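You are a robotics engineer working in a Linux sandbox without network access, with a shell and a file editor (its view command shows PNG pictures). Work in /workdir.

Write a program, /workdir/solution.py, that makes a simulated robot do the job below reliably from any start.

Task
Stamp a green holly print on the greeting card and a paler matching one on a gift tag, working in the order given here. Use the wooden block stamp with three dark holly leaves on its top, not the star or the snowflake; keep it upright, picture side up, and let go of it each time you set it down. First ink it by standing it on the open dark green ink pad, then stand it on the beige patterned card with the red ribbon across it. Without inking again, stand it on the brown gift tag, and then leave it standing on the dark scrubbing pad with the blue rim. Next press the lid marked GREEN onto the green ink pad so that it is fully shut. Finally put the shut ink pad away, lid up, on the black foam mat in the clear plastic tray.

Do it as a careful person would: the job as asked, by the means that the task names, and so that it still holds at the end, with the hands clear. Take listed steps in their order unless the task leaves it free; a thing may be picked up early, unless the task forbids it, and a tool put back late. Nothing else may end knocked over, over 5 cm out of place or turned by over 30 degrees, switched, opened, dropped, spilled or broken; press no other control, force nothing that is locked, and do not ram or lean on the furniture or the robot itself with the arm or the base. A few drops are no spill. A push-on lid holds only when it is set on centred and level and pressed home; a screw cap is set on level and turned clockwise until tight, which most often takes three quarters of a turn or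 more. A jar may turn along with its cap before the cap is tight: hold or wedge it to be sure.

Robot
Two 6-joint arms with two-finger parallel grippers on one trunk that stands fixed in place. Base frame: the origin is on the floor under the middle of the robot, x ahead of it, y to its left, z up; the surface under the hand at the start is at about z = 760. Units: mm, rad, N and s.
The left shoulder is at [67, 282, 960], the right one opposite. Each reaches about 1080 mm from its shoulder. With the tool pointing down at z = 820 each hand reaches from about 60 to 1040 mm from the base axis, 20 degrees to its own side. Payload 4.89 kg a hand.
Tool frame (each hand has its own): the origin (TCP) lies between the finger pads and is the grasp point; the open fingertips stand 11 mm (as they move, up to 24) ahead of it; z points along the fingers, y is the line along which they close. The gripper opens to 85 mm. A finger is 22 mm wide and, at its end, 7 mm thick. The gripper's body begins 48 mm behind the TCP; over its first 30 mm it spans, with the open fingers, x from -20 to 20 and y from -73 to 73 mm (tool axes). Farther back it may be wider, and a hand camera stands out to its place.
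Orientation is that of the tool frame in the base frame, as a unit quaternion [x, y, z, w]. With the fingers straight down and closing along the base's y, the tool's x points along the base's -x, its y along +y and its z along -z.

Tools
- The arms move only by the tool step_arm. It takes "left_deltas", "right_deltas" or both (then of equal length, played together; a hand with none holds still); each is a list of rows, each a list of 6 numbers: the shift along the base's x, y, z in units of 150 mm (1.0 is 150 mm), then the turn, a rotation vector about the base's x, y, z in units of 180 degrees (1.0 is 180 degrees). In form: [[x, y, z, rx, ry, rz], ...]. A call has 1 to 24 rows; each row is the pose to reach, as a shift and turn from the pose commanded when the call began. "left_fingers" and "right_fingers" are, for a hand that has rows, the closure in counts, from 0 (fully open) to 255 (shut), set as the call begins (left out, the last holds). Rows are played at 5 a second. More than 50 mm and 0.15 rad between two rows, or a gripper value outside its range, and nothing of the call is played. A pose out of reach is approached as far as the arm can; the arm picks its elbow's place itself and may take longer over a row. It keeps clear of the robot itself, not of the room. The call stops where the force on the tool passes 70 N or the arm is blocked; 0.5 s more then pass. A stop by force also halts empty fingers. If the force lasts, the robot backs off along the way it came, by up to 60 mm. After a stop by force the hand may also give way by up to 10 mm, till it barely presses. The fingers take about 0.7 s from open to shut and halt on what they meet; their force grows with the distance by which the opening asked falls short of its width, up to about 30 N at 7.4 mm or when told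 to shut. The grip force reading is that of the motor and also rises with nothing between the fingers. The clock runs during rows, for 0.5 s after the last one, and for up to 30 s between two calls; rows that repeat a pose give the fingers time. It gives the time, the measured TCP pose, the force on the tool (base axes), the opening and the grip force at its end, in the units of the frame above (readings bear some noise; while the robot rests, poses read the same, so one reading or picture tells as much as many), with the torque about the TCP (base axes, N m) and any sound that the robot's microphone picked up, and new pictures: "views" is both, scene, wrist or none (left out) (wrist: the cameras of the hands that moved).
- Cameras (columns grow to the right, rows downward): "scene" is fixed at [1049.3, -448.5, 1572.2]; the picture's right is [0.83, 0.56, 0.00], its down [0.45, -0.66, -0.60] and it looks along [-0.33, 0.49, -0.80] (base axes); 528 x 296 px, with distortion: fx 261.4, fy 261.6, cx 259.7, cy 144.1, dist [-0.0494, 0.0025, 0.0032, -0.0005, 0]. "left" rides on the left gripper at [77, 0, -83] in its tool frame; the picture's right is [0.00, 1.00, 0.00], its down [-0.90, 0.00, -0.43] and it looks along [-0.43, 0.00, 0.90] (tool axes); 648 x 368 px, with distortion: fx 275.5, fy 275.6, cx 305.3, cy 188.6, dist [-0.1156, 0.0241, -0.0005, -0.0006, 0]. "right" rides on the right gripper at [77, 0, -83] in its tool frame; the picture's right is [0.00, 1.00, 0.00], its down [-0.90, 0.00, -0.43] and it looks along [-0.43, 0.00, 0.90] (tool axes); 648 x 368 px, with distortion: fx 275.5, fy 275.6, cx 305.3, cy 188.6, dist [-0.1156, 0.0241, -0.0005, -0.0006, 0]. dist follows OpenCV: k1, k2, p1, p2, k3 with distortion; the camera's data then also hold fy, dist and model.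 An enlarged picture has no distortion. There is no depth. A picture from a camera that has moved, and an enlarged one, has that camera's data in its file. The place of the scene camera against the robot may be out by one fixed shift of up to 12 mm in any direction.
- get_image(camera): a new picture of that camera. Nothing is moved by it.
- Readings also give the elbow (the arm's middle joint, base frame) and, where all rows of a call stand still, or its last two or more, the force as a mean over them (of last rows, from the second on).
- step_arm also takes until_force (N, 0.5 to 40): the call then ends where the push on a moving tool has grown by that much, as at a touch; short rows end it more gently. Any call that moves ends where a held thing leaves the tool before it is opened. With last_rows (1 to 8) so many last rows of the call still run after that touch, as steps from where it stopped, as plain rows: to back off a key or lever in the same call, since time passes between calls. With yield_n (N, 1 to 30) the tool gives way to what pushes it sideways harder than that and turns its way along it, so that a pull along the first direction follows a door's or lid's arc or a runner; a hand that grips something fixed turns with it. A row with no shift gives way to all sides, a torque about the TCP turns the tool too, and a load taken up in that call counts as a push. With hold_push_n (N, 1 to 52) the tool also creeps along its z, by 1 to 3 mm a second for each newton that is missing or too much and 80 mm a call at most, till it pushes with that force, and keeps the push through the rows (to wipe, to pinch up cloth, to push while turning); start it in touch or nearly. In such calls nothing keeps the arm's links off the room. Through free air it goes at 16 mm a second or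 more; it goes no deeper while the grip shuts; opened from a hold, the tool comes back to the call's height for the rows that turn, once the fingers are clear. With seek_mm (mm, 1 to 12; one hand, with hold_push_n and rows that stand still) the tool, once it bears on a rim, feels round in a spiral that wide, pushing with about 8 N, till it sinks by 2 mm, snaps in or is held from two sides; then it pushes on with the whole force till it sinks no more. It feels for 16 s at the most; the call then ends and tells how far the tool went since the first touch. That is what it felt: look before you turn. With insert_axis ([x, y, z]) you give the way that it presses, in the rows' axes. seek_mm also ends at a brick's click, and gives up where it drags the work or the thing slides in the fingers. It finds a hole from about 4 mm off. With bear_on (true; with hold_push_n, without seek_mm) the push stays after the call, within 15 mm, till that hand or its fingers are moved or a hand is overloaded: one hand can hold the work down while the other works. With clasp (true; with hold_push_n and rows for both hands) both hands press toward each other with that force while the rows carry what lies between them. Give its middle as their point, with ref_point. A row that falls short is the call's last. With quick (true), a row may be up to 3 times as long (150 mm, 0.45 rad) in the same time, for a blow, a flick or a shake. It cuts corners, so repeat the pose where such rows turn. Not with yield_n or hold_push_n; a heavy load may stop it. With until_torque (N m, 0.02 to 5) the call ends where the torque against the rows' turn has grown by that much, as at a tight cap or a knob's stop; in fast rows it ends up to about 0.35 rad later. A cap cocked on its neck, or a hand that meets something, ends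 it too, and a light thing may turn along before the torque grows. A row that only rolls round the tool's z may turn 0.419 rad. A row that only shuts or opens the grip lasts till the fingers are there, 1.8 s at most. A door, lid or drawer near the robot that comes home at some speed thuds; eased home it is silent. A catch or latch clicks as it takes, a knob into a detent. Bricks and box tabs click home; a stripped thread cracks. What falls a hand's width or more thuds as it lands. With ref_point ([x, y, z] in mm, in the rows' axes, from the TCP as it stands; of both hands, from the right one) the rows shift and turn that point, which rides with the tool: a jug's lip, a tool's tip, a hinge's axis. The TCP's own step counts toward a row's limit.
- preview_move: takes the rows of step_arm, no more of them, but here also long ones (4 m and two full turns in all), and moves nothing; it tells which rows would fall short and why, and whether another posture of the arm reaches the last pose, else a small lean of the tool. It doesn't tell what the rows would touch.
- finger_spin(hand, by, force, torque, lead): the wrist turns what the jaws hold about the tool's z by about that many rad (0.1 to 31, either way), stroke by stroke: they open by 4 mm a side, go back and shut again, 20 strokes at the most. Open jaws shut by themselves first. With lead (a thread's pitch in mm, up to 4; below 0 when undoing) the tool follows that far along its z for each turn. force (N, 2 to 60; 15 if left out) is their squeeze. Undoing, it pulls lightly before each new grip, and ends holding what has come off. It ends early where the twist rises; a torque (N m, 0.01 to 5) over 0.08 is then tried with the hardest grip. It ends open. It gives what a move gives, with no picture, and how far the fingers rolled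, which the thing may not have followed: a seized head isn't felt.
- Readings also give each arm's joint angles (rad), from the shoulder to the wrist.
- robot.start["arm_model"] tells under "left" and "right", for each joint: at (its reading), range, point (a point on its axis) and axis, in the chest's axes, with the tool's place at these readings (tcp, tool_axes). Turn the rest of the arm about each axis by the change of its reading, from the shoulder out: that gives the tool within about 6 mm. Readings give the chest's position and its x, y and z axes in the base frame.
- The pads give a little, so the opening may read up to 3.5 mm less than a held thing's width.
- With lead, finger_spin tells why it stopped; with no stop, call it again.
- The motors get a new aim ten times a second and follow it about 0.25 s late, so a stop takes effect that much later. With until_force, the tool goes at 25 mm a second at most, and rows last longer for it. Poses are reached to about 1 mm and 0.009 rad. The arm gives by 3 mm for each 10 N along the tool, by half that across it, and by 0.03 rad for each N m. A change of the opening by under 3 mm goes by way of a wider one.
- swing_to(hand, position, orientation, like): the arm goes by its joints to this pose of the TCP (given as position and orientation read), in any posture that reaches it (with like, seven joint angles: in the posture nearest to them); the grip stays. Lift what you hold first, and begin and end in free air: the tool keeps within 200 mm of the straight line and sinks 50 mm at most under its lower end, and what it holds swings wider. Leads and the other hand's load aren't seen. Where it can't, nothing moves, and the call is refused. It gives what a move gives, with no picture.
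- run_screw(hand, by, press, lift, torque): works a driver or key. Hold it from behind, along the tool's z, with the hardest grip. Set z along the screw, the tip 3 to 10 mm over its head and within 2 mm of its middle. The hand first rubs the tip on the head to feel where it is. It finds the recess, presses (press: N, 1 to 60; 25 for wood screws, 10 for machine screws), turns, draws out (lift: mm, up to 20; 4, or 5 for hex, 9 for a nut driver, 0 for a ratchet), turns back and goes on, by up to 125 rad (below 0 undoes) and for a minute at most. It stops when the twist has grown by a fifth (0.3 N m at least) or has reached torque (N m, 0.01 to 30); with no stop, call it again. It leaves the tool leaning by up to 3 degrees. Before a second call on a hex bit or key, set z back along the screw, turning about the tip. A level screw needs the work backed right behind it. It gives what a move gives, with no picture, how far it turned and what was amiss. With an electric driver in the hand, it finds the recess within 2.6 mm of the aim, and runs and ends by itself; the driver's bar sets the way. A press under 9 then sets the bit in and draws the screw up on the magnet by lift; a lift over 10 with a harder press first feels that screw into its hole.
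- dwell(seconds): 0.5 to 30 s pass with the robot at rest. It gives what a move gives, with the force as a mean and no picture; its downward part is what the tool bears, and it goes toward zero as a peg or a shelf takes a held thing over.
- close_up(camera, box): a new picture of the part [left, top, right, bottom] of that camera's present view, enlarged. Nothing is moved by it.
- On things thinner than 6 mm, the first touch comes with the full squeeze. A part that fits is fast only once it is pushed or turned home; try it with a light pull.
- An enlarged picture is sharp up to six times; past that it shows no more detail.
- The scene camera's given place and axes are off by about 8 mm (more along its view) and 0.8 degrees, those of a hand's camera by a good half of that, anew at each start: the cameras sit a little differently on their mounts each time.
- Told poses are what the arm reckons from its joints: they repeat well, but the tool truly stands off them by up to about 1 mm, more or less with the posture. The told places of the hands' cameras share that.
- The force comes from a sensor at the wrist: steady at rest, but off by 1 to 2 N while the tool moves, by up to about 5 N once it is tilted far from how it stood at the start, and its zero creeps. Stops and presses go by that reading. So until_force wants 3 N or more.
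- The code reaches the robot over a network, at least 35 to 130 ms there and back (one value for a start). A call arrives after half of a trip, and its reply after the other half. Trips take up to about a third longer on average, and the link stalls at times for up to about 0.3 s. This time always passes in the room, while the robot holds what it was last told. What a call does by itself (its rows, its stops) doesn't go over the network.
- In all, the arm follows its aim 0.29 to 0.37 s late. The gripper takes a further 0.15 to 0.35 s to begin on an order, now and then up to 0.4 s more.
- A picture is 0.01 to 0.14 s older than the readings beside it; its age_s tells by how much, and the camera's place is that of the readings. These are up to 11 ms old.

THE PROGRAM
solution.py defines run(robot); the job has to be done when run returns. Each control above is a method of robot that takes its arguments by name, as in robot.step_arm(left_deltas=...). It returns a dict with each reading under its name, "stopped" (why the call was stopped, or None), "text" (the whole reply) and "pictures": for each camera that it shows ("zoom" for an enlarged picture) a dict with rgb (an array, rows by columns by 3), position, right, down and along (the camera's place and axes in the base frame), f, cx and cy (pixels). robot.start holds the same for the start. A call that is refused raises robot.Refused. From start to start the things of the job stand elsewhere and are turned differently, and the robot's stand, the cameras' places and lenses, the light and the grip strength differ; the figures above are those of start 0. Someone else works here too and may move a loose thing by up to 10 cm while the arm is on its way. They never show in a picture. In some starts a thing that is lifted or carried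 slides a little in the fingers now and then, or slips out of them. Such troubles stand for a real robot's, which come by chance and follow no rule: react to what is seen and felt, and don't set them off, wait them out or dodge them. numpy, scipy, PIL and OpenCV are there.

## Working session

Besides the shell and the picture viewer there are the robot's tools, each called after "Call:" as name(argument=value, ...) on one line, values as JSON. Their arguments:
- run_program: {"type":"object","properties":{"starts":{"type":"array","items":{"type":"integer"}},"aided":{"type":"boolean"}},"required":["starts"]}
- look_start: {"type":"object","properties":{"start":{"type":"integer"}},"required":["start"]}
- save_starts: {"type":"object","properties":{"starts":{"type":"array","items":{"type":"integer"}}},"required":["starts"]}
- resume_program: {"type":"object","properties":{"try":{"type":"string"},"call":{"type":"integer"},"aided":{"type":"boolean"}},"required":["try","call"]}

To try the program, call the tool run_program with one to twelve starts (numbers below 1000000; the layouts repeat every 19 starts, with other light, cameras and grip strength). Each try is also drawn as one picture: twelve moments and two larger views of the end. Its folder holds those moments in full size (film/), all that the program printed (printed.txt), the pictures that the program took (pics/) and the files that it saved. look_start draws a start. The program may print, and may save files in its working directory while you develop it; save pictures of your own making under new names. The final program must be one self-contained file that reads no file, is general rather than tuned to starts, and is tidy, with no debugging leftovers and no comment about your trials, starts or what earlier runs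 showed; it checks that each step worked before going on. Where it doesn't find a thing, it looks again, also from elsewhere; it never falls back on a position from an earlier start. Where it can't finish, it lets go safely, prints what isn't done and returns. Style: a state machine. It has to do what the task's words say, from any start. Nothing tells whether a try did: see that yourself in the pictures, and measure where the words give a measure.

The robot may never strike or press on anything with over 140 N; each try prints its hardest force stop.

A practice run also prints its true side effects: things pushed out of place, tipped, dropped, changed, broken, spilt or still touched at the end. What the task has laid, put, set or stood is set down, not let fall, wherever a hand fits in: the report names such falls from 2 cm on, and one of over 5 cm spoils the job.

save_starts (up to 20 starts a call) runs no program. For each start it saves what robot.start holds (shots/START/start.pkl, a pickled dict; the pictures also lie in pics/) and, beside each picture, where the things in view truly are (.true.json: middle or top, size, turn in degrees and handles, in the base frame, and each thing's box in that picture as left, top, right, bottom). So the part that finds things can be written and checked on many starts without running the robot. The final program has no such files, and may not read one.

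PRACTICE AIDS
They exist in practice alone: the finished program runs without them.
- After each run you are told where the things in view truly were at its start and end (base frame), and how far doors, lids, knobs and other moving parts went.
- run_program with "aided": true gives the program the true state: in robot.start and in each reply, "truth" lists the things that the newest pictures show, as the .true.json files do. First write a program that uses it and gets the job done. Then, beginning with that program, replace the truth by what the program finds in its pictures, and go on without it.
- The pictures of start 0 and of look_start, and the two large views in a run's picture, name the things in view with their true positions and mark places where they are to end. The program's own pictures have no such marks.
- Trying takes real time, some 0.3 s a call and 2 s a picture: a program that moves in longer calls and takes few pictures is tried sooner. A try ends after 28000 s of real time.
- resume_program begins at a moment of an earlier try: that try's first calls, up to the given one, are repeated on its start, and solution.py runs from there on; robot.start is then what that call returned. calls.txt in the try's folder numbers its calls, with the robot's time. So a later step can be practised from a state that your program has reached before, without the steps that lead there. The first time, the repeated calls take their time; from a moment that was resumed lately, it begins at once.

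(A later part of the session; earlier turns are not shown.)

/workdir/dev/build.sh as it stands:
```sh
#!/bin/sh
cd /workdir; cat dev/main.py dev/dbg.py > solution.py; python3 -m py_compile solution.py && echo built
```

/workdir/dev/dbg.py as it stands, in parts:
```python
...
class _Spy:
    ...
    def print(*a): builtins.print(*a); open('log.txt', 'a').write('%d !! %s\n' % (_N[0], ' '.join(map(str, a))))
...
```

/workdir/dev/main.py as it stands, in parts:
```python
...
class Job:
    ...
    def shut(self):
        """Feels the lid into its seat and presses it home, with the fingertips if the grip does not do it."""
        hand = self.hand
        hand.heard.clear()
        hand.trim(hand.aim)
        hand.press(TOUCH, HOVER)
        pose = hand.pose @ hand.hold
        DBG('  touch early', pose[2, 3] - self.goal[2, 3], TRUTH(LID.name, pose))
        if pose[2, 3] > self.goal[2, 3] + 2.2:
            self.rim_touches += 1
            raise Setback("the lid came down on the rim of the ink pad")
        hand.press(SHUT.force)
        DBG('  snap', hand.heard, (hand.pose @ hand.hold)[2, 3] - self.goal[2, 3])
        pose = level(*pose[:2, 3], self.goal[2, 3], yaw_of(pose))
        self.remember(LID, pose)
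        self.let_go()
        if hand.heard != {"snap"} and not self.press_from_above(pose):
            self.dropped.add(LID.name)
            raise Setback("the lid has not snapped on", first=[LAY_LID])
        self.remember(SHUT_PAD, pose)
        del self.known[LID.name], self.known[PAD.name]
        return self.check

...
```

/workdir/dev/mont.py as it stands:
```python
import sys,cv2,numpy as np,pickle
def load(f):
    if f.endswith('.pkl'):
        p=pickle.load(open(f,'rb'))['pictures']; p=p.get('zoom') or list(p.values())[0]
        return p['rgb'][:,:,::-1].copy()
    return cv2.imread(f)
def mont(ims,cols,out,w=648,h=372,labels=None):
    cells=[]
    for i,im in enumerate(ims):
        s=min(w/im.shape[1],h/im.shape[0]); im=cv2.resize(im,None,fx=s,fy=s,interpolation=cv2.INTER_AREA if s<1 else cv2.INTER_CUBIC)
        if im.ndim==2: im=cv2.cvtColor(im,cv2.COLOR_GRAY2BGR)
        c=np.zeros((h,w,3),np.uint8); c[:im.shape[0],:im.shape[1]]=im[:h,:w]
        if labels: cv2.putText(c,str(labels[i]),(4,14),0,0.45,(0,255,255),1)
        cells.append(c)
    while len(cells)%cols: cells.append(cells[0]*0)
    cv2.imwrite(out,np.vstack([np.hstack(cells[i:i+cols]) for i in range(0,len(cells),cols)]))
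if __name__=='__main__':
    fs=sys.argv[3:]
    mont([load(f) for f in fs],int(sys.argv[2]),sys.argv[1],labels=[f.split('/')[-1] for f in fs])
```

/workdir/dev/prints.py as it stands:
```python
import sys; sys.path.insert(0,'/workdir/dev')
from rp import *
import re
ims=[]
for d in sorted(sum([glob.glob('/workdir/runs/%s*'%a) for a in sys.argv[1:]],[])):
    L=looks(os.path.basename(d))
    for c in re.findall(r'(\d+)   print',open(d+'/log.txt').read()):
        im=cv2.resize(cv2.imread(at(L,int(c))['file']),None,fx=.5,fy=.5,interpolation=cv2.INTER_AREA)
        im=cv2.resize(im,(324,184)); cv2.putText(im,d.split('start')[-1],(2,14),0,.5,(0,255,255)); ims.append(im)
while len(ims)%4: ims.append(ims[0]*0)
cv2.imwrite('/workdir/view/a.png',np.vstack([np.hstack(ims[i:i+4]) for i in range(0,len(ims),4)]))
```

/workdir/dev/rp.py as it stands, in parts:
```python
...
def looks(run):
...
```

Call:
run_program(starts=[12,13,14,15], aided=true)

```text
start 12: the program ran to its end; ended at 335 s after 322 calls; force stops 0; side effects: none; picture: runs/031_start12/film.png
truly, at the start (base frame, mm): holly stamp middle [732.0, 248.0, 772.0], turned -100.0 degrees; green ink pad middle [870.0, 170.0, 768.0], turned -90.0 degrees; acetate card front middle [845.0, -82.0, 761.0], turned -137.0 degrees; kraft gift tag middle [670.0, 30.0, 760.0], turned 0.0 degrees; stamp scrubbing pad middle [583.0, -6.0, 767.0], turned -96.0 degrees; black foam stamping mat middle [805.0, -285.0, 770.0], turned -103.0 degrees; cream gift tag middle [535.0, -140.0, 760.0], turned 7.0 degrees; white card blank middle [553.0, -385.0, 760.0], turned 1.0 degrees; pearl sticker sheet middle [699.0, -158.0, 760.0], turned -100.0 degrees; stamping platform lid middle [680.0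, 390.0, 780.0], turned to -0.2 degrees (shut 0.0, open 115.0); greeting cling stamp middle [675.0, 390.0, 775.0], turned -90.0 degrees; embossing machine crank middle [725.0, 556.0, 906.0], turned to 0.0 degrees (shut 0.0, open 360.0); stamping platform middle [680.0, 390.0, 772.0], turned -90.0 degrees; gem sticker sheet middle [685.0, -88.0, 760.0], turned -72.0 degrees; felt ink blender middle [532.0, 350.0, 793.0], turned -90.0 degrees; scalloped stamp block middle [380.0, -150.0, 772.0], turned -90.0 degrees
truly, at the end (base frame, mm): holly stamp middle [582.0, -6.0, 787.0], turned -6.0 degrees; green ink pad middle [805.0, -284.0, 784.0], turned -13.0 degrees; acetate card front middle [845.0, -82.0, 761.0], turned -137.0 degrees; kraft gift tag middle [670.0, 30.0, 760.0], turned 0.0 degrees; stamp scrubbing pad middle [583.0, -6.0, 767.0], turned -96.0 degrees; black foam stamping mat middle [805.0, -285.0, 770.0], turned -103.0 degrees; green ink pad lid middle [805.0, -284.0, 789.0], turned -13.0 degrees; clear plastic tray middle [820.0, -288.0, 775.0], turned -104.0 degrees; red pearl sticker middle [716.0, -183.0, 762.0], turned -90.0 degrees; red pearl sticker middle [718.0, -173.0, 762.0], turned -90.0 degrees; red pearl sticker middle [721.0, -162.0, 762.0], turned -90.0 degrees; red pearl sticker middle [722.0, -152.0, 762.0], turned -90.0 degrees; red pearl sticker middle [724.0, -141.0, 762.0], turned -90.0 degrees; pearl sticker sheet middle [699.0, -158.0, 760.0], turned -100.0 degrees; seal press lever middle [852.0, -505.0, 830.0], turned to 24.0 degrees (shut 24.0, open 0.0); red pearl sticker middle [726.0, -130.0, 762.0], turned -90.0 degrees
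truly, parts that move: stamping platform lid turns from 0 (shut) to 115 (open) degrees: -0.2 at the start, -0.2 to -0.2 on the way, -0.2 at the end; embossing machine crank turns from 0 (shut) to 360 (open) degrees: 0 at the start, 0 to 0 on the way, 0 at the end; seal press lever turns from 24 (shut) to 0 (open) degrees: 24 at the start, 24 to 24 on the way, 24 at the end

start 13: the program ran to its end; ended at 338 s after 327 calls; force stops 0; side effects: none; picture: runs/031_start13/film.png
truly, at the start (base frame, mm): holly stamp middle [622.0, 194.0, 772.0], turned -78.0 degrees; green ink pad middle [895.0, 137.0, 768.0], turned -121.0 degrees; acetate card front middle [845.0, -132.0, 761.0], turned -137.0 degrees; kraft gift tag middle [529.0, -80.0, 760.0], turned 93.0 degrees; stamp scrubbing pad middle [524.0, 80.0, 767.0], turned -76.0 degrees; black foam stamping mat middle [805.0, -335.0, 770.0], turned -103.0 degrees; felt ink blender middle [532.0, 300.0, 793.0], turned -90.0 degrees; square stamp block middle [640.0, 115.0, 766.0], turned -99.0 degrees; cream gift tag middle [535.0, -190.0, 760.0], turned 7.0 degrees; white card blank middle [553.0, -435.0, 760.0], turned 1.0 degrees; stamping platform lid middle [680.0, 340.0, 780.0], turned to -0.2 degrees (shut 0.0, open 115.0); pearl sticker sheet middle [699.0, -208.0, 760.0], turned -100.0 degrees; greeting cling stamp middle [675.0, 340.0, 775.0], turned -90.0 degrees; star stamp middle [400.0, 200.0, 772.0], turned -90.0 degrees; stamping platform middle [680.0, 340.0, 772.0], turned -90.0 degrees; green ink pad lid middle [750.0, 110.0, 766.0], turned -90.0 degrees
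truly, at the end (base frame, mm): green ink pad middle [802.0, -335.0, 784.0], turned 166.0 degrees; acetate card front middle [845.0, -131.0, 761.0], turned -137.0 degrees; kraft gift tag middle [528.0, -80.0, 760.0], turned 93.0 degrees; stamp scrubbing pad middle [524.0, 80.0, 767.0], turned -76.0 degrees; black foam stamping mat middle [805.0, -334.0, 770.0], turned -103.0 degrees; green ink pad lid middle [802.0, -335.0, 789.0], turned -14.0 degrees; clear plastic tray middle [820.0, -337.0, 775.0], turned -104.0 degrees; red pearl sticker middle [717.0, -233.0, 762.0], turned -90.0 degrees; red pearl sticker middle [718.0, -222.0, 762.0], turned -90.0 degrees; red pearl sticker middle [721.0, -212.0, 762.0], turned -90.0 degrees; red pearl sticker middle [723.0, -201.0, 762.0], turned -90.0 degrees; red pearl sticker middle [724.0, -190.0, 762.0], turned -90.0 degrees; pearl sticker sheet middle [700.0, -208.0, 760.0], turned -100.0 degrees; seal press lever middle [852.0, -555.0, 830.0], turned to 24.0 degrees (shut 24.0, open 0.0); red pearl sticker middle [726.0, -180.0, 762.0], turned -90.0 degrees; silver gem sticker middle [705.0, -163.0, 761.0], turned -90.0 degrees
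truly, parts that move: stamping platform lid turns from 0 (shut) to 115 (open) degrees: -0.2 at the start, -0.2 to -0.2 on the way, -0.2 at the end; embossing machine crank turns from 0 (shut) to 360 (open) degrees: 0 at the start, 0 to 0 on the way, 0 at the end; seal press lever turns from 24 (shut) to 0 (open) degrees: 24 at the start, 24 to 24 on the way, 24 at the end

start 14: the program ran to its end; ended at 351 s after 342 calls; force stops 0; side effects: none; picture: runs/031_start14/film.png
truly, at the start (base frame, mm): holly stamp middle [553.0, 220.0, 772.0], turned -52.0 degrees; green ink pad middle [897.0, 143.0, 768.0], turned 160.0 degrees; acetate card front middle [845.0, -132.0, 761.0], turned -137.0 degrees; kraft gift tag middle [558.0, 93.0, 760.0], turned 5.0 degrees; stamp scrubbing pad middle [583.0, -38.0, 767.0], turned -99.0 degrees; black foam stamping mat middle [805.0, -335.0, 770.0], turned -103.0 degrees; embossing machine crank middle [725.0, 506.0, 906.0], turned to 0.0 degrees (shut 0.0, open 360.0); stamping platform lid middle [680.0, 340.0, 780.0], turned to -0.2 degrees (shut 0.0, open 115.0); felt ink blender middle [532.0, 300.0, 793.0], turned -90.0 degrees; greeting cling stamp middle [675.0, 340.0, 775.0], turned -90.0 degrees; stamping platform middle [680.0, 340.0, 772.0], turned -90.0 degrees; eraser middle [530.0, 390.0, 766.0], turned -70.0 degrees; pearl sticker sheet middle [699.0, -208.0, 760.0], turned -100.0 degrees; cream gift tag middle [535.0, -190.0, 760.0], turned 7.0 degrees; gem sticker sheet middle [685.0, -138.0, 760.0], turned -72.0 degrees; gold border sticker middle [703.0, -134.0, 761.0], turned -72.0 degrees
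truly, at the end (base frame, mm): holly stamp middle [582.0, -38.0, 787.0], turned -100.0 degrees; green ink pad middle [804.0, -334.0, 784.0], turned 165.0 degrees; acetate card front middle [845.0, -131.0, 761.0], turned -137.0 degrees; kraft gift tag middle [557.0, 93.0, 760.0], turned 5.0 degrees; stamp scrubbing pad middle [583.0, -38.0, 767.0], turned -99.0 degrees; black foam stamping mat middle [806.0, -333.0, 770.0], turned -103.0 degrees; green ink pad lid middle [804.0, -334.0, 789.0], turned -15.0 degrees; clear plastic tray middle [821.0, -336.0, 775.0], turned -104.0 degrees; red pearl sticker middle [717.0, -233.0, 762.0], turned -90.0 degrees; red pearl sticker middle [718.0, -222.0, 762.0], turned -90.0 degrees; red pearl sticker middle [721.0, -212.0, 762.0], turned -90.0 degrees; red pearl sticker middle [723.0, -201.0, 762.0], turned -90.0 degrees; red pearl sticker middle [724.0, -190.0, 762.0], turned -90.0 degrees; pearl sticker sheet middle [700.0, -208.0, 760.0], turned -100.0 degrees; seal press lever middle [852.0, -555.0, 830.0], turned to 24.0 degrees (shut 24.0, open 0.0); red pearl sticker middle [726.0, -180.0, 762.0], turned -90.0 degrees
truly, parts that move: embossing machine crank turns from 0 (shut) to 360 (open) degrees: 0 at the start, 0 to 0 on the way, 0 at the end; stamping platform lid turns from 0 (shut) to 115 (open) degrees: -0.2 at the start, -0.2 to -0.2 on the way, -0.2 at the end; seal press lever turns from 24 (shut) to 0 (open) degrees: 24 at the start, 24 to 24 on the way, 24 at the end

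start 15: the program ran to its end; ended at 372 s after 321 calls; force stops 0; side effects: none; picture: runs/031_start15/film.png
truly, at the start (base frame, mm): holly stamp middle [519.0, 220.0, 772.0], turned -112.0 degrees; green ink pad middle [879.0, 214.0, 768.0], turned 0.0 degrees; acetate card front middle [845.0, -82.0, 761.0], turned -137.0 degrees; kraft gift tag middle [608.0, -99.0, 760.0], turned -26.0 degrees; stamp scrubbing pad middle [559.0, 61.0, 767.0], turned 179.0 degrees; black foam stamping mat middle [805.0, -285.0, 770.0], turned -103.0 degrees; felt ink blender middle [532.0, 350.0, 793.0], turned -90.0 degrees; pearl sticker sheet middle [699.0, -158.0, 760.0], turned -100.0 degrees; clear plastic tray middle [820.0, -288.0, 775.0], turned -104.0 degrees; silver gem sticker middle [688.0, -104.0, 761.0], turned 30.0 degrees; square stamp block middle [640.0, 165.0, 766.0], turned -99.0 degrees; gem sticker sheet middle [685.0, -88.0, 760.0], turned -72.0 degrees; gold border sticker middle [703.0, -84.0, 761.0], turned -72.0 degrees; stamping platform lid middle [680.0, 390.0, 780.0], turned to -0.2 degrees (shut 0.0, open 115.0); greeting cling stamp middle [675.0, 390.0, 775.0], turned -90.0 degrees; stamping platform middle [680.0, 390.0, 772.0], turned -90.0 degrees
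truly, at the end (base frame, mm): holly stamp middle [558.0, 61.0, 787.0], turned -2.0 degrees; green ink pad middle [804.0, -283.0, 784.0], turned -12.0 degrees; acetate card front middle [845.0, -81.0, 761.0], turned -137.0 degrees; kraft gift tag middle [608.0, -98.0, 760.0], turned -26.0 degrees; stamp scrubbing pad middle [559.0, 61.0, 767.0], turned 179.0 degrees; black foam stamping mat middle [805.0, -285.0, 770.0], turned -103.0 degrees; green ink pad lid middle [804.0, -283.0, 789.0], turned -12.0 degrees; clear plastic tray middle [820.0, -288.0, 775.0], turned -104.0 degrees; red pearl sticker middle [717.0, -183.0, 762.0], turned -90.0 degrees; red pearl sticker middle [718.0, -172.0, 762.0], turned -90.0 degrees; red pearl sticker middle [721.0, -162.0, 762.0], turned -90.0 degrees; red pearl sticker middle [723.0, -151.0, 762.0], turned -90.0 degrees; red pearl sticker middle [724.0, -140.0, 762.0], turned -90.0 degrees; pearl sticker sheet middle [700.0, -158.0, 760.0], turned -100.0 degrees; red pearl sticker middle [726.0, -130.0, 762.0], turned -90.0 degrees; seal press lever middle [852.0, -505.0, 830.0], turned to 24.0 degrees (shut 24.0, open 0.0)
truly, parts that move: stamping platform lid turns from 0 (shut) to 115 (open) degrees: -0.2 at the start, -0.2 to -0.2 on the way, -0.2 at the end; stamp cleaner pump slides from 0 (shut) to 6 (open) mm: -0 at the start, -0 to -0 on the way, -0 at the end; embossing machine crank turns from 0 (shut) to 360 (open) degrees: 0 at the start, 0 to 0 on the way, 0 at the end; seal press lever turns from 24 (shut) to 0 (open) degrees: 24 at the start, 24 to 24 on the way, 24 at the end
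```

```bash
cd /workdir; python3 dev/sum.py 031; cat /tmp/fp.txt | head -30; python3 dev/prints.py 031
```

```text
031_start12 bear 11 11 11 9 13 | print [47, 23] | touch ['2.10 err [-0.25 0.56]'] snap ["{'snap'} 0.30"] [] | lean 0,0,0,0,0,0,0, room ['80']
    low 112:still card 0.35;
    slides [('214', '-0.21 0.59 -0.27', '0.55'), ('217', '-0.14 0.43 -0.09', '0.57')]
031_start13 bear 10 10 12 10 13 | print [58, 18] | touch ['1.50 err [-0.54 0.87]'] snap ["{'snap'} 0.30"] [] | lean 0,6,6,0,0,0,0, room ['76']
    slides [('219', '-0.26 0.51 0.17', '0.71'), ('222', '1.12 0.17 -1.28', '0.53'), ('225', '-0.04 -0.06 0.43', '0.47')]
031_start14 bear 10 11 11 9 12 | print [46, 22] | touch ['1.30 err [-0.03 0.43]'] snap ["{'snap'} 0.10"] [] | lean 0,6,6,0,0,0,0, room ['80']
    slides [('214', '-0.24 0.61 -0.21', '0.68'), ('217', '-0.34 0.78 -0.22', '0.68'), ('220', '-0.20 0.62 -0.24', '0.71')]
    305   not seen shut ink pad
    312   not seen shut ink pad
031_start15 bear 11 11 11 10 13 | print [47, 21] | touch ['1.60 err [-0.20 1.64]'] snap ["{'snap'} 0.40"] [] | lean 0,0,0,0,0,0,0, room ['75']
    low 112:still card 0.34;
    slides [('212', '-0.16 0.40 -0.12', '0.77'), ('215', '-0.28 0.49 -0.11', '0.73'), ('218', '0.11 0.27 -0.21', '0.74')]
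476
('026_start10', 3, 'foam mat', np.float64(0.53), np.float64(0.96), [570.0, 62.0, 778.0], 'stamp scrubbing pad')
```

View /workdir/view/a.png

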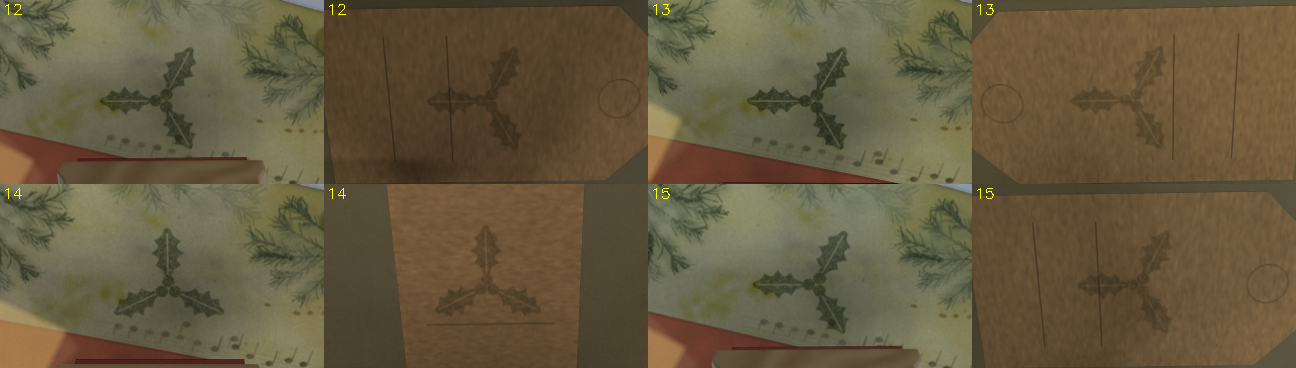

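```bash
cd /workdir; grep -h "touch early" runs/02[156]*/log.txt runs/031*/log.txt | awk '{print $4,$6,$7}' | sort -n | tr '\n' ';'; echo; sed -n '/^29[0-9] /,/^32[0-9] /p' runs/031_start14/log.txt | grep -v "    \. \|azimuth" | cut -c1-220 | head -20; python3 dev/diag.py 031_start14:305:shut 031_start14:312:shut 031_start14:304:shut 2>&1 | tail -4
```

```text
1.00 [0.66 0.33];1.00 [1.80 -0.71];1.10 [0.01 -0.87];1.10 [0.66 -1.93];1.19 [-0.36 -0.10];1.20 [-0.08 1.15];1.30 [-0.03 0.43];1.30 [-0.18 -0.34];1.30 [0.31 0.02];1.40 [0.51 -1.60];1.50 [-0.14 0.53];1.50 [-0.54 0.87];1.50 [-0.55 0.21];1.50 [0.15 0.74];1.60 [-0.20 1.64];1.60 [0.58 0.12];1.70 [-0.17 0.08];2.10 [-0.25 0.56];3.10 [0.47 -1.25];3.30 [-0.11 -1.27];3.60 [-0.22 -1.35];
298 mount [-2.60 -1.93 -6.20 -0.06 -0.11 -0.21] [('shut ', 1, 0.93, 'err [0.18 -0.21] -0.1'), ('foam ', 5, 0.84, 'err [0.03 0.54] 0.1'), ('card', 3, 0.9, 'err [0.26 0.66] 0.5'), ('gift ', 2, 0.95, 'err [-0.47 -0.28] 0.0'
298 prepare put the ink pad on the foam mat
302   spot foam mat [805.0 -334.5 776.0] 167.08 q 0.83 shown 1.00 dz -0.11 tilt 0.00 err [0.02 0.50] 0.1
305   not seen shut ink pad
309   spot shut ink pad [458.4 88.8 779.3] -38.09 q 0.83 shown 1.00 dz 0.55 tilt 0.00 err [1.37 -0.17] -0.1
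312   not seen shut ink pad
312 pick put the ink pad on the foam mat
314 put the ink pad on the foam mat lean 0 yaws -38.09 -12.92
318   still shut ink pad [-0.97 -0.15 0.04] q 0.82 shown 1.00 tilt 0.00 err [0.40 -0.31] -0.1
  File "/workdir/dev/rp.py", line 26, in at
    def at(L,call): return [m for m in L if m['call']==call][0]
                           ~~~~~~~~~~~~~~~~~~~~~~~~~~~~~~~~~^^^
IndexError: list index out of range
```

```bash
cd /workdir; python3 - <<'E'
import sys; sys.path.insert(0,'dev')
from rp import *
print([m['call'] for m in looks('031_start14') if m['call']>280])
E
python3 dev/diag.py 031_start14:305:shut 031_start14:312:shut 031_start14:308:shut 2>&1 | tail -4;  python3 dev/diag.py 031_start14:305:shut 031_start14:312:shut 031_start14:309:shut 2>&1 | tail -4
```

```text
[283, 286, 289, 290, 293, 294, 297, 298, 301, 302, 305, 308, 309, 312, 317, 318, 321, 322, 326, 329, 330, 331, 334, 338, 339]
031_start14:305:shut q 0.45 supp 0.53 [0.95 0.36 0.83] [1. 1. 1.]  [[0.3, -0.08, 0.23], [-0.3, -0.19, 0.13], [-0.53, -0.11, 0.27]]
031_start14:312:shut q 0.42 supp 0.55 [0.95 0.28 0.81] [1. 1. 1.]  [[0.26, -0.08, 0.23], [-0.34, -0.19, 0.13], [-0.54, -0.11, 0.27]]
031_start14:308:shut q 0.86 supp 0.75 [0.97 0.97 0.97] [1. 1. 1.]  [[0.4, -0.09, 0.23], [-0.68, -0.29, -0.02], [-0.96, -0.1, 0.24]]
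031_start14:305:shut q 0.45 supp 0.53 [0.95 0.36 0.83] [1. 1. 1.]  [[0.3, -0.08, 0.23], [-0.3, -0.19, 0.13], [-0.53, -0.11, 0.27]]
031_start14:312:shut q 0.42 supp 0.55 [0.95 0.28 0.81] [1. 1. 1.]  [[0.26, -0.08, 0.23], [-0.34, -0.19, 0.13], [-0.54, -0.11, 0.27]]
031_start14:309:shut q 0.84 supp 0.73 [0.94 0.95 0.96] [1. 1. 1.]  [[0.24, -0.09, 0.23], [-0.9, -0.3, -0.04], [-1.16, -0.12, 0.26]]
```

View /workdir/view/a.png

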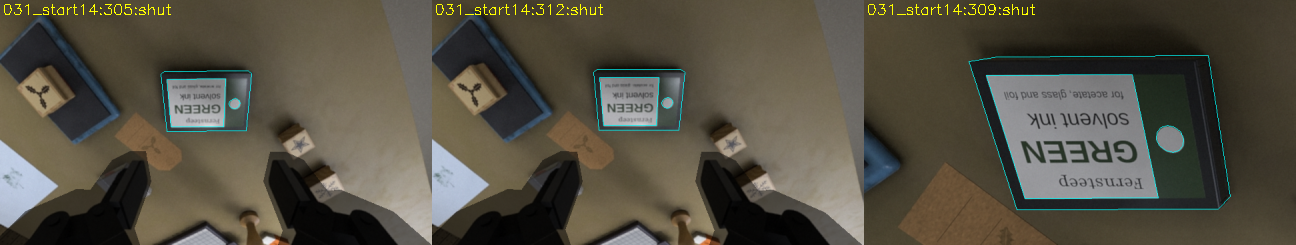

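```bash
cd /workdir; sed -i 's/if pose\[2, 3\] > self.goal\[2, 3\] + 2.2:/if pose[2, 3] > self.goal[2, 3] + 2.55:/' dev/main.py; grep -n "2.55" dev/main.py; sh dev/build.sh
```

```text
1148:        if pose[2, 3] > self.goal[2, 3] + 2.55:
built
```

Call:
run_program(starts=[16,18,36,44,57,58,60,61], aided=true)

```text
start 16: the program ran to its end; ended at 369 s after 332 calls; force stops 0; side effects: none; picture: runs/032_start16/film.png
truly, at the start (base frame, mm): holly stamp middle [693.0, 244.0, 772.0], turned 142.0 degrees; green ink pad middle [931.0, 194.0, 768.0], turned 71.0 degrees; acetate card front middle [895.0, -82.0, 761.0], turned -137.0 degrees; kraft gift tag middle [708.0, 12.0, 760.0], turned -104.0 degrees; stamp scrubbing pad middle [561.0, 4.0, 767.0], turned 29.0 degrees; black foam stamping mat middle [855.0, -285.0, 770.0], turned -103.0 degrees; felt ink blender middle [582.0, 350.0, 793.0], turned -90.0 degrees; stamping platform lid middle [730.0, 390.0, 780.0], turned to -0.2 degrees (shut 0.0, open 115.0); cream gift tag middle [585.0, -140.0, 760.0], turned 7.0 degrees; greeting cling stamp middle [725.0, 390.0, 775.0], turned -90.0 degrees; stamping platform middle [730.0, 390.0, 772.0], turned -90.0 degrees; embossing machine crank middle [775.0, 556.0, 906.0], turned to 0.0 degrees (shut 0.0, open 360.0); square stamp block middle [690.0, 165.0, 766.0], turned -99.0 degrees; pearl sticker sheet middle [749.0, -158.0, 760.0], turned -100.0 degrees; gem sticker sheet middle [735.0, -88.0, 760.0], turned -72.0 degrees; gold border sticker middle [753.0, -84.0, 761.0], turned -72.0 degrees
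truly, at the end (base frame, mm): holly stamp middle [560.0, 4.0, 787.0], turned 29.0 degrees; green ink pad middle [854.0, -285.0, 784.0], turned -13.0 degrees; acetate card front middle [895.0, -81.0, 761.0], turned -137.0 degrees; kraft gift tag middle [708.0, 12.0, 760.0], turned -104.0 degrees; stamp scrubbing pad middle [561.0, 4.0, 767.0], turned 29.0 degrees; black foam stamping mat middle [855.0, -285.0, 770.0], turned -103.0 degrees; green ink pad lid middle [854.0, -285.0, 789.0], turned -13.0 degrees; clear plastic tray middle [870.0, -288.0, 775.0], turned -104.0 degrees; red pearl sticker middle [767.0, -183.0, 762.0], turned -90.0 degrees; red pearl sticker middle [769.0, -172.0, 762.0], turned -90.0 degrees; red pearl sticker middle [771.0, -162.0, 762.0], turned -90.0 degrees; red pearl sticker middle [773.0, -151.0, 762.0], turned -90.0 degrees; red pearl sticker middle [775.0, -140.0, 762.0], turned -90.0 degrees; pearl sticker sheet middle [750.0, -158.0, 760.0], turned -100.0 degrees; seal press lever middle [902.0, -505.0, 830.0], turned to 24.0 degrees (shut 24.0, open 0.0); red pearl sticker middle [776.0, -130.0, 762.0], turned -90.0 degrees
truly, parts that move: stamping platform lid turns from 0 (shut) to 115 (open) degrees: -0.2 at the start, -0.2 to -0.2 on the way, -0.2 at the end; embossing machine crank turns from 0 (shut) to 360 (open) degrees: 0 at the start, 0 to 0 on the way, 0 at the end; stamp cleaner pump slides from 0 (shut) to 6 (open) mm: -0 at the start, -0 to -0 on the way, -0 at the end; seal press lever turns from 24 (shut) to 0 (open) degrees: 24 at the start, 24 to 24 on the way, 24 at the end

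start 18: the program ran to its end; ended at 342 s after 323 calls; force stops 0; side effects: none; picture: runs/032_start18/film.png
truly, at the start (base frame, mm): holly stamp middle [652.0, 319.0, 772.0], turned 130.0 degrees; green ink pad middle [870.0, 220.0, 768.0], turned -90.0 degrees; acetate card front middle [845.0, -32.0, 761.0], turned -137.0 degrees; kraft gift tag middle [597.0, 15.0, 760.0], turned 121.0 degrees; stamp scrubbing pad middle [515.0, 144.0, 767.0], turned -14.0 degrees; black foam stamping mat middle [805.0, -235.0, 770.0], turned -103.0 degrees; cream gift tag middle [535.0, -90.0, 760.0], turned 7.0 degrees; felt ink blender middle [532.0, 400.0, 793.0], turned -90.0 degrees; square stamp block middle [640.0, 215.0, 766.0], turned -99.0 degrees; scalloped stamp block middle [380.0, -100.0, 772.0], turned -90.0 degrees; white card blank middle [553.0, -335.0, 760.0], turned 1.0 degrees; stamping platform lid middle [680.0, 440.0, 780.0], turned to -0.2 degrees (shut 0.0, open 115.0); greeting cling stamp middle [675.0, 440.0, 775.0], turned -90.0 degrees; pearl sticker sheet middle [699.0, -108.0, 760.0], turned -100.0 degrees; green ink pad lid middle [750.0, 210.0, 766.0], turned -90.0 degrees; star stamp middle [400.0, 300.0, 772.0], turned -90.0 degrees
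truly, at the end (base frame, mm): holly stamp middle [514.0, 144.0, 787.0], turned 76.0 degrees; green ink pad middle [803.0, -235.0, 784.0], turned -14.0 degrees; acetate card front middle [845.0, -31.0, 761.0], turned -137.0 degrees; kraft gift tag middle [597.0, 15.0, 760.0], turned 121.0 degrees; stamp scrubbing pad middle [515.0, 144.0, 767.0], turned -14.0 degrees; black foam stamping mat middle [805.0, -235.0, 770.0], turned -103.0 degrees; green ink pad lid middle [803.0, -235.0, 789.0], turned -14.0 degrees; clear plastic tray middle [820.0, -238.0, 775.0], turned -104.0 degrees; red pearl sticker middle [718.0, -122.0, 762.0], turned -90.0 degrees; red pearl sticker middle [721.0, -112.0, 762.0], turned -90.0 degrees; red pearl sticker middle [723.0, -101.0, 762.0], turned -90.0 degrees; red pearl sticker middle [724.0, -90.0, 762.0], turned -90.0 degrees; pearl sticker sheet middle [700.0, -108.0, 760.0], turned -100.0 degrees; seal press lever middle [852.0, -455.0, 830.0], turned to 24.0 degrees (shut 24.0, open 0.0); red pearl sticker middle [726.0, -80.0, 762.0], turned -90.0 degrees; felt ink blender middle [532.0, 400.0, 793.0], turned -90.0 degrees
truly, parts that move: stamping platform lid turns from 0 (shut) to 115 (open) degrees: -0.2 at the start, -0.2 to -0.2 on the way, -0.2 at the end; stamp cleaner pump slides from 0 (shut) to 6 (open) mm: -0 at the start, -0 to -0 on the way, -0 at the end; heat tool switch slides from 0 (shut) to 8 (open) mm: 0 at the start, 0 to 0 on the way, 0 at the end; seal press lever turns from 24 (shut) to 0 (open) degrees: 24 at the start, 24 to 24 on the way, 24 at the end

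start 36: the program ran to its end; ended at 380 s after 395 calls; force stops 0; side effects: none; picture: runs/032_start36/film.png
truly, at the start (base frame, mm): holly stamp middle [644.0, 259.0, 772.0], turned 112.0 degrees; green ink pad middle [911.0, 186.0, 768.0], turned 78.0 degrees; acetate card front middle [895.0, -82.0, 761.0], turned -137.0 degrees; kraft gift tag middle [729.0, 39.0, 760.0], turned -87.0 degrees; stamp scrubbing pad middle [616.0, -16.0, 767.0], turned -91.0 degrees; black foam stamping mat middle [855.0, -285.0, 770.0], turned -103.0 degrees; cream gift tag middle [585.0, -140.0, 760.0], turned 7.0 degrees; scalloped stamp block middle [430.0, -150.0, 772.0], turned -90.0 degrees; pearl sticker sheet middle [749.0, -158.0, 760.0], turned -100.0 degrees; gem sticker sheet middle [735.0, -88.0, 760.0], turned -72.0 degrees; felt ink blender middle [582.0, 350.0, 793.0], turned -90.0 degrees; gold border sticker middle [753.0, -84.0, 761.0], turned -72.0 degrees; star stamp middle [450.0, 250.0, 772.0], turned -90.0 degrees; square stamp block middle [690.0, 165.0, 766.0], turned -99.0 degrees; white card blank middle [603.0, -385.0, 760.0], turned 1.0 degrees; snowflake stamp middle [450.0, 350.0, 772.0], turned -90.0 degrees
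truly, at the end (base frame, mm): holly stamp middle [616.0, -16.0, 787.0], turned 179.0 degrees; green ink pad middle [505.0, 93.0, 768.0], turned 145.0 degrees; acetate card front middle [895.0, -82.0, 761.0], turned -137.0 degrees; kraft gift tag middle [729.0, 38.0, 760.0], turned -87.0 degrees; stamp scrubbing pad middle [616.0, -16.0, 767.0], turned -91.0 degrees; black foam stamping mat middle [855.0, -285.0, 770.0], turned -103.0 degrees; green ink pad lid middle [621.0, 123.0, 766.0], turned -68.0 degrees; square stamp block middle [696.0, 167.0, 766.0], turned -99.0 degrees; star stamp middle [450.0, 250.0, 772.0], turned -90.0 degrees; felt ink blender middle [582.0, 350.0, 793.0], turned -90.0 degrees; gem sticker sheet middle [735.0, -88.0, 760.0], turned -72.0 degrees; gold border sticker middle [753.0, -84.0, 761.0], turned -72.0 degrees; white card blank middle [603.0, -385.0, 760.0], turned 1.0 degrees; white foam tape roll middle [400.0, -550.0, 766.0], turned -90.0 degrees; cream gift tag middle [585.0, -140.0, 760.0], turned 7.0 degrees; stamping platform lid middle [730.0, 390.0, 780.0], turned to -0.2 degrees (shut 0.0, open 115.0)
truly, parts that move: stamp cleaner pump slides from 0 (shut) to 6 (open) mm: -0 at the start, -0 to -0 on the way, -0 at the end; stamping platform lid turns from 0 (shut) to 115 (open) degrees: -0.2 at the start, -0.2 to -0.2 on the way, -0.2 at the end; embossing machine crank turns from 0 (shut) to 360 (open) degrees: 0 at the start, 0 to 0 on the way, 0 at the end
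Setback: the ink pad slipped out of the fingers
Setback: the green lid slipped out of the fingers
Setback: a finger met something on the way to the green lid
Setback: a finger met something on the way to the green lid
Setback: a finger met something on the way to the green lid
Setback: a finger met something on the way to the green lid
Setback: a finger met something on the way to the green lid
Setback: a finger met something on the way to the green lid
Setback: a finger met something on the way to the green lid
Not done: press the lid onto the ink pad
Not done: put the ink pad on the foam mat

start 44: the program ran to its end; ended at 371 s after 342 calls; force stops 0; side effects: none; picture: runs/032_start44/film.png
truly, at the start (base frame, mm): holly stamp middle [794.0, 319.0, 772.0], turned 42.0 degrees; green ink pad middle [943.0, 233.0, 768.0], turned -29.0 degrees; acetate card front middle [895.0, -32.0, 761.0], turned -137.0 degrees; kraft gift tag middle [720.0, 80.0, 760.0], turned 0.0 degrees; stamp scrubbing pad middle [641.0, 53.0, 767.0], turned 96.0 degrees; black foam stamping mat middle [855.0, -235.0, 770.0], turned -103.0 degrees; embossing machine crank middle [775.0, 606.0, 906.0], turned to 0.0 degrees (shut 0.0, open 360.0); felt ink blender middle [582.0, 400.0, 793.0], turned -90.0 degrees; stamping platform lid middle [730.0, 440.0, 780.0], turned to -0.2 degrees (shut 0.0, open 115.0); greeting cling stamp middle [725.0, 440.0, 775.0], turned -90.0 degrees; stamping platform middle [730.0, 440.0, 772.0], turned -90.0 degrees; eraser middle [580.0, 490.0, 766.0], turned -70.0 degrees; cream gift tag middle [585.0, -90.0, 760.0], turned 7.0 degrees; pearl sticker sheet middle [749.0, -108.0, 760.0], turned -100.0 degrees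; snowflake stamp middle [450.0, 400.0, 772.0], turned -90.0 degrees; white card blank middle [603.0, -335.0, 760.0], turned 1.0 degrees
truly, at the end (base frame, mm): holly stamp middle [640.0, 53.0, 787.0], turned 96.0 degrees; green ink pad middle [855.0, -235.0, 784.0], turned -14.0 degrees; acetate card front middle [895.0, -32.0, 761.0], turned -137.0 degrees; kraft gift tag middle [720.0, 81.0, 760.0], turned 0.0 degrees; stamp scrubbing pad middle [641.0, 53.0, 767.0], turned 96.0 degrees; black foam stamping mat middle [855.0, -235.0, 770.0], turned -103.0 degrees; green ink pad lid middle [855.0, -235.0, 789.0], turned -14.0 degrees; clear plastic tray middle [870.0, -238.0, 775.0], turned -104.0 degrees; red pearl sticker middle [766.0, -133.0, 762.0], turned -90.0 degrees; red pearl sticker middle [768.0, -123.0, 762.0], turned -90.0 degrees; red pearl sticker middle [771.0, -112.0, 762.0], turned -90.0 degrees; red pearl sticker middle [772.0, -102.0, 762.0], turned -90.0 degrees; red pearl sticker middle [774.0, -91.0, 762.0], turned -90.0 degrees; pearl sticker sheet middle [749.0, -108.0, 760.0], turned -100.0 degrees; seal press lever middle [902.0, -455.0, 830.0], turned to 24.0 degrees (shut 24.0, open 0.0); red pearl sticker middle [776.0, -80.0, 762.0], turned -90.0 degrees
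truly, parts that move: embossing machine crank turns from 0 (shut) to 360 (open) degrees: 0 at the start, 0 to 0 on the way, 0 at the end; stamping platform lid turns from 0 (shut) to 115 (open) degrees: -0.2 at the start, -0.2 to -0.2 on the way, -0.2 at the end; stamp cleaner pump slides from 0 (shut) to 6 (open) mm: -0 at the start, -0 to -0 on the way, -0 at the end; heat tool switch slides from 0 (shut) to 8 (open) mm: 0 at the start, 0 to 0 on the way, 0 at the end; seal press lever turns from 24 (shut) to 0 (open) degrees: 24 at the start, 24 to 24 on the way, 24 at the end
Setback: the lid came down on the rim of the ink pad

start 57: the program ran to its end; ended at 371 s after 346 calls; force stops 0; side effects: none; picture: runs/032_start57/film.png
truly, at the start (base frame, mm): holly stamp middle [638.0, 332.0, 772.0], turned -83.0 degrees; green ink pad middle [955.0, 214.0, 768.0], turned -90.0 degrees; acetate card front middle [945.0, -32.0, 761.0], turned -137.0 degrees; kraft gift tag middle [755.0, 89.0, 760.0], turned -88.0 degrees; stamp scrubbing pad middle [651.0, 35.0, 767.0], turned 100.0 degrees; black foam stamping mat middle [905.0, -235.0, 770.0], turned -103.0 degrees; felt ink blender middle [632.0, 400.0, 793.0], turned -90.0 degrees; square stamp block middle [740.0, 215.0, 766.0], turned -99.0 degrees; scalloped stamp block middle [480.0, -100.0, 772.0], turned -90.0 degrees; star stamp middle [500.0, 300.0, 772.0], turned -90.0 degrees; cream gift tag middle [635.0, -90.0, 760.0], turned 7.0 degrees; stamping platform lid middle [780.0, 440.0, 780.0], turned to -0.2 degrees (shut 0.0, open 115.0); greeting cling stamp middle [775.0, 440.0, 775.0], turned -90.0 degrees; snowflake stamp middle [500.0, 400.0, 772.0], turned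 -90.0 degrees; stamping platform middle [780.0, 440.0, 772.0], turned -90.0 degrees; eraser middle [630.0, 490.0, 766.0], turned -70.0 degrees
truly, at the end (base frame, mm): holly stamp middle [650.0, 36.0, 787.0], turned 10.0 degrees; green ink pad middle [903.0, -235.0, 784.0], turned -14.0 degrees; acetate card front middle [945.0, -31.0, 761.0], turned -137.0 degrees; kraft gift tag middle [754.0, 90.0, 760.0], turned -87.0 degrees; stamp scrubbing pad middle [651.0, 35.0, 767.0], turned 100.0 degrees; black foam stamping mat middle [905.0, -235.0, 770.0], turned -103.0 degrees; green ink pad lid middle [903.0, -235.0, 789.0], turned -14.0 degrees; clear plastic tray middle [920.0, -238.0, 775.0], turned -104.0 degrees; red pearl sticker middle [817.0, -133.0, 762.0], turned -90.0 degrees; red pearl sticker middle [819.0, -122.0, 762.0], turned -90.0 degrees; red pearl sticker middle [821.0, -112.0, 762.0], turned -90.0 degrees; red pearl sticker middle [823.0, -101.0, 762.0], turned -90.0 degrees; red pearl sticker middle [824.0, -90.0, 762.0], turned -90.0 degrees; pearl sticker sheet middle [800.0, -107.0, 760.0], turned -100.0 degrees; seal press lever middle [952.0, -455.0, 830.0], turned to 24.0 degrees (shut 24.0, open 0.0); red pearl sticker middle [826.0, -80.0, 762.0], turned -90.0 degrees
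truly, parts that move: stamping platform lid turns from 0 (shut) to 115 (open) degrees: -0.2 at the start, -0.2 to -0.2 on the way, -0.2 at the end; heat tool switch slides from 0 (shut) to 8 (open) mm: 0 at the start, 0 to 0 on the way, 0 at the end; stamp cleaner pump slides from 0 (shut) to 6 (open) mm: -0 at the start, -0 to -0 on the way, -0 at the end; seal press lever turns from 24 (shut) to 0 (open) degrees: 24 at the start, 24 to 24 on the way, 24 at the end

start 58: the program ran to its end; ended at 402 s after 359 calls; force stops 0; side effects: none; picture: runs/032_start58/film.png
truly, at the start (base frame, mm): holly stamp middle [572.0, 113.0, 772.0], turned 93.0 degrees; green ink pad middle [936.0, 176.0, 768.0], turned 40.0 degrees; acetate card front middle [895.0, -82.0, 761.0], turned -137.0 degrees; kraft gift tag middle [732.0, -10.0, 760.0], turned 77.0 degrees; stamp scrubbing pad middle [562.0, 11.0, 767.0], turned -178.0 degrees; black foam stamping mat middle [855.0, -285.0, 770.0], turned -103.0 degrees; felt ink blender middle [582.0, 350.0, 793.0], turned -90.0 degrees; square stamp block middle [690.0, 165.0, 766.0], turned -99.0 degrees; pearl sticker sheet middle [749.0, -158.0, 760.0], turned -100.0 degrees; stamping platform lid middle [730.0, 390.0, 780.0], turned to -0.2 degrees (shut 0.0, open 115.0); greeting cling stamp middle [725.0, 390.0, 775.0], turned -90.0 degrees; cream gift tag middle [585.0, -140.0, 760.0], turned 7.0 degrees; gem sticker sheet middle [735.0, -88.0, 760.0], turned -72.0 degrees; stamping platform middle [730.0, 390.0, 772.0], turned -90.0 degrees; gold border sticker middle [753.0, -84.0, 761.0], turned -72.0 degrees; green ink pad lid middle [800.0, 160.0, 766.0], turned -90.0 degrees
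truly, at the end (base frame, mm): holly stamp middle [561.0, 10.0, 787.0], turned 91.0 degrees; green ink pad middle [853.0, -286.0, 784.0], turned -16.0 degrees; acetate card front middle [895.0, -82.0, 761.0], turned -137.0 degrees; kraft gift tag middle [732.0, -10.0, 760.0], turned 77.0 degrees; stamp scrubbing pad middle [562.0, 11.0, 767.0], turned -178.0 degrees; black foam stamping mat middle [855.0, -285.0, 770.0], turned -103.0 degrees; green ink pad lid middle [853.0, -286.0, 789.0], turned -16.0 degrees; clear plastic tray middle [870.0, -288.0, 775.0], turned -104.0 degrees; red pearl sticker middle [766.0, -183.0, 762.0], turned -90.0 degrees; red pearl sticker middle [768.0, -173.0, 762.0], turned -90.0 degrees; red pearl sticker middle [771.0, -162.0, 762.0], turned -90.0 degrees; red pearl sticker middle [772.0, -152.0, 762.0], turned -90.0 degrees; red pearl sticker middle [774.0, -141.0, 762.0], turned -90.0 degrees; pearl sticker sheet middle [749.0, -158.0, 760.0], turned -100.0 degrees; seal press lever middle [902.0, -505.0, 830.0], turned to 24.0 degrees (shut 24.0, open 0.0); red pearl sticker middle [776.0, -130.0, 762.0], turned -90.0 degrees
truly, parts that move: stamping platform lid turns from 0 (shut) to 115 (open) degrees: -0.2 at the start, -0.2 to -0.2 on the way, -0.2 at the end; stamp cleaner pump slides from 0 (shut) to 6 (open) mm: -0 at the start, -0 to -0 on the way, -0 at the end; embossing machine crank turns from 0 (shut) to 360 (open) degrees: 0 at the start, 0 to 0 on the way, 0 at the end; seal press lever turns from 24 (shut) to 0 (open) degrees: 24 at the start, 24 to 24 on the way, 24 at the end
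Setback: the holly stamp is no longer where it was

start 60: the program ran to its end; ended at 347 s after 332 calls; force stops 0; side effects: none; picture: runs/032_start60/film.png
truly, at the start (base frame, mm): holly stamp middle [731.0, 241.0, 772.0], turned 7.0 degrees; green ink pad middle [913.0, 200.0, 768.0], turned -13.0 degrees; acetate card front middle [895.0, -82.0, 761.0], turned -137.0 degrees; kraft gift tag middle [725.0, 49.0, 760.0], turned 134.0 degrees; stamp scrubbing pad middle [561.0, 22.0, 767.0], turned -172.0 degrees; black foam stamping mat middle [855.0, -285.0, 770.0], turned -103.0 degrees; felt ink blender middle [582.0, 350.0, 793.0], turned -90.0 degrees; square stamp block middle [690.0, 165.0, 766.0], turned -99.0 degrees; star stamp middle [450.0, 250.0, 772.0], turned -90.0 degrees; snowflake stamp middle [450.0, 350.0, 772.0], turned -90.0 degrees; stamping platform lid middle [730.0, 390.0, 780.0], turned to -0.2 degrees (shut 0.0, open 115.0); greeting cling stamp middle [725.0, 390.0, 775.0], turned -90.0 degrees; eraser middle [580.0, 440.0, 766.0], turned -70.0 degrees; cream gift tag middle [585.0, -140.0, 760.0], turned 7.0 degrees; stamping platform middle [730.0, 390.0, 772.0], turned -90.0 degrees; scalloped stamp block middle [430.0, -150.0, 772.0], turned -90.0 degrees
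truly, at the end (base frame, mm): holly stamp middle [560.0, 24.0, 787.0], turned 7.0 degrees; green ink pad middle [854.0, -285.0, 784.0], turned -14.0 degrees; acetate card front middle [895.0, -82.0, 761.0], turned -137.0 degrees; kraft gift tag middle [726.0, 50.0, 760.0], turned 134.0 degrees; stamp scrubbing pad middle [561.0, 22.0, 767.0], turned -172.0 degrees; black foam stamping mat middle [855.0, -285.0, 770.0], turned -103.0 degrees; green ink pad lid middle [854.0, -285.0, 789.0], turned -14.0 degrees; clear plastic tray middle [870.0, -288.0, 775.0], turned -104.0 degrees; red pearl sticker middle [768.0, -173.0, 762.0], turned -90.0 degrees; red pearl sticker middle [771.0, -162.0, 762.0], turned -90.0 degrees; red pearl sticker middle [773.0, -151.0, 762.0], turned -90.0 degrees; pearl sticker sheet middle [750.0, -158.0, 760.0], turned -100.0 degrees; seal press lever middle [902.0, -505.0, 830.0], turned to 24.0 degrees (shut 24.0, open 0.0); red pearl sticker middle [776.0, -130.0, 762.0], turned -90.0 degrees; silver gem sticker middle [755.0, -113.0, 761.0], turned -90.0 degrees; silver gem sticker middle [742.0, -117.0, 761.0], turned 10.0 degrees
truly, parts that move: stamping platform lid turns from 0 (shut) to 115 (open) degrees: -0.2 at the start, -0.2 to -0.2 on the way, -0.2 at the end; stamp cleaner pump slides from 0 (shut) to 6 (open) mm: -0 at the start, -0 to -0 on the way, -0 at the end; embossing machine crank turns from 0 (shut) to 360 (open) degrees: 0 at the start, 0 to 0 on the way, 0 at the end; seal press lever turns from 24 (shut) to 0 (open) degrees: 24 at the start, 24 to 24 on the way, 24 at the end

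start 61: the program ran to its end; ended at 543 s after 536 calls; force stops 0; side effects: none; picture: runs/032_start61/film.png
truly, at the start (base frame, mm): holly stamp middle [838.0, 318.0, 772.0], turned 0.0 degrees; green ink pad middle [920.0, 220.0, 768.0], turned -90.0 degrees; acetate card front middle [895.0, -32.0, 761.0], turned -137.0 degrees; kraft gift tag middle [636.0, 120.0, 760.0], turned -104.0 degrees; stamp scrubbing pad middle [563.0, 7.0, 767.0], turned 179.0 degrees; black foam stamping mat middle [855.0, -235.0, 770.0], turned -103.0 degrees; felt ink blender middle [582.0, 400.0, 793.0], turned -90.0 degrees; scalloped stamp block middle [430.0, -100.0, 772.0], turned -90.0 degrees; cream gift tag middle [585.0, -90.0, 760.0], turned 7.0 degrees; stamping platform lid middle [730.0, 440.0, 780.0], turned to -0.2 degrees (shut 0.0, open 115.0); greeting cling stamp middle [725.0, 440.0, 775.0], turned -90.0 degrees; white card blank middle [603.0, -335.0, 760.0], turned 1.0 degrees; stamping platform middle [730.0, 440.0, 772.0], turned -90.0 degrees; eraser middle [580.0, 490.0, 766.0], turned -70.0 degrees; square stamp block middle [690.0, 215.0, 766.0], turned -99.0 degrees; embossing machine crank middle [775.0, 606.0, 906.0], turned to 0.0 degrees (shut 0.0, open 360.0)
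truly, at the end (base frame, mm): holly stamp middle [562.0, 8.0, 787.0], turned 88.0 degrees; green ink pad middle [442.0, 109.0, 768.0], turned -38.0 degrees; acetate card front middle [895.0, -33.0, 761.0], turned -137.0 degrees; kraft gift tag middle [636.0, 120.0, 760.0], turned -104.0 degrees; stamp scrubbing pad middle [563.0, 7.0, 767.0], turned 179.0 degrees; black foam stamping mat middle [855.0, -235.0, 770.0], turned -103.0 degrees; green ink pad lid middle [761.0, 199.0, 766.0], turned -89.0 degrees; square stamp block middle [691.0, 215.0, 766.0], turned -99.0 degrees; stamping platform lid middle [730.0, 440.0, 780.0], turned to -0.2 degrees (shut 0.0, open 115.0); gold border sticker middle [753.0, -35.0, 761.0], turned -72.0 degrees; greeting cling stamp middle [725.0, 440.0, 775.0], turned -90.0 degrees; scrap card sheet middle [896.0, 3.0, 760.0], turned -92.0 degrees; gem sticker sheet middle [735.0, -38.0, 760.0], turned -72.0 degrees; stamping platform middle [730.0, 440.0, 772.0], turned -90.0 degrees; white foam tape roll middle [400.0, -500.0, 766.0], turned -90.0 degrees; gold ink pad lid middle [960.0, 365.0, 773.0], turned -93.0 degrees
truly, parts that move: stamping platform lid turns from 0 (shut) to 115 (open) degrees: -0.2 at the start, -0.2 to -0.2 on the way, -0.2 at the end; embossing machine crank turns from 0 (shut) to 360 (open) degrees: 0 at the start, 0 to 0 on the way, 0 at the end; stamp cleaner pump slides from 0 (shut) to 6 (open) mm: -0 at the start, -0 to -0 on the way, -0 at the end; heat tool switch slides from 0 (shut) to 8 (open) mm: 0 at the start, 0 to 0 on the way, 0 at the end
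Setback: the ink pad slipped out of the fingers
Setback: the fingers did not close on the ink pad
Setback: the fingers did not close on the ink pad
Setback: the fingers did not close on the ink pad
Setback: the fingers did not close on the ink pad
Setback: the fingers did not close on the ink pad
Setback: the ink pad slipped out of the fingers
Setback: the green lid slipped out of the fingers
Setback: a finger met something on the way to the green lid
Setback: a finger met something on the way to the green lid
Setback: a finger met something on the way to the green lid
Setback: a finger met something on the way to the green lid
Setback: a finger met something on the way to the green lid
Setback: a finger met something on the way to the green lid
Setback: a finger met something on the way to the green lid
Not done: press the lid onto the ink pad
Not done: put the ink pad on the foam mat
```

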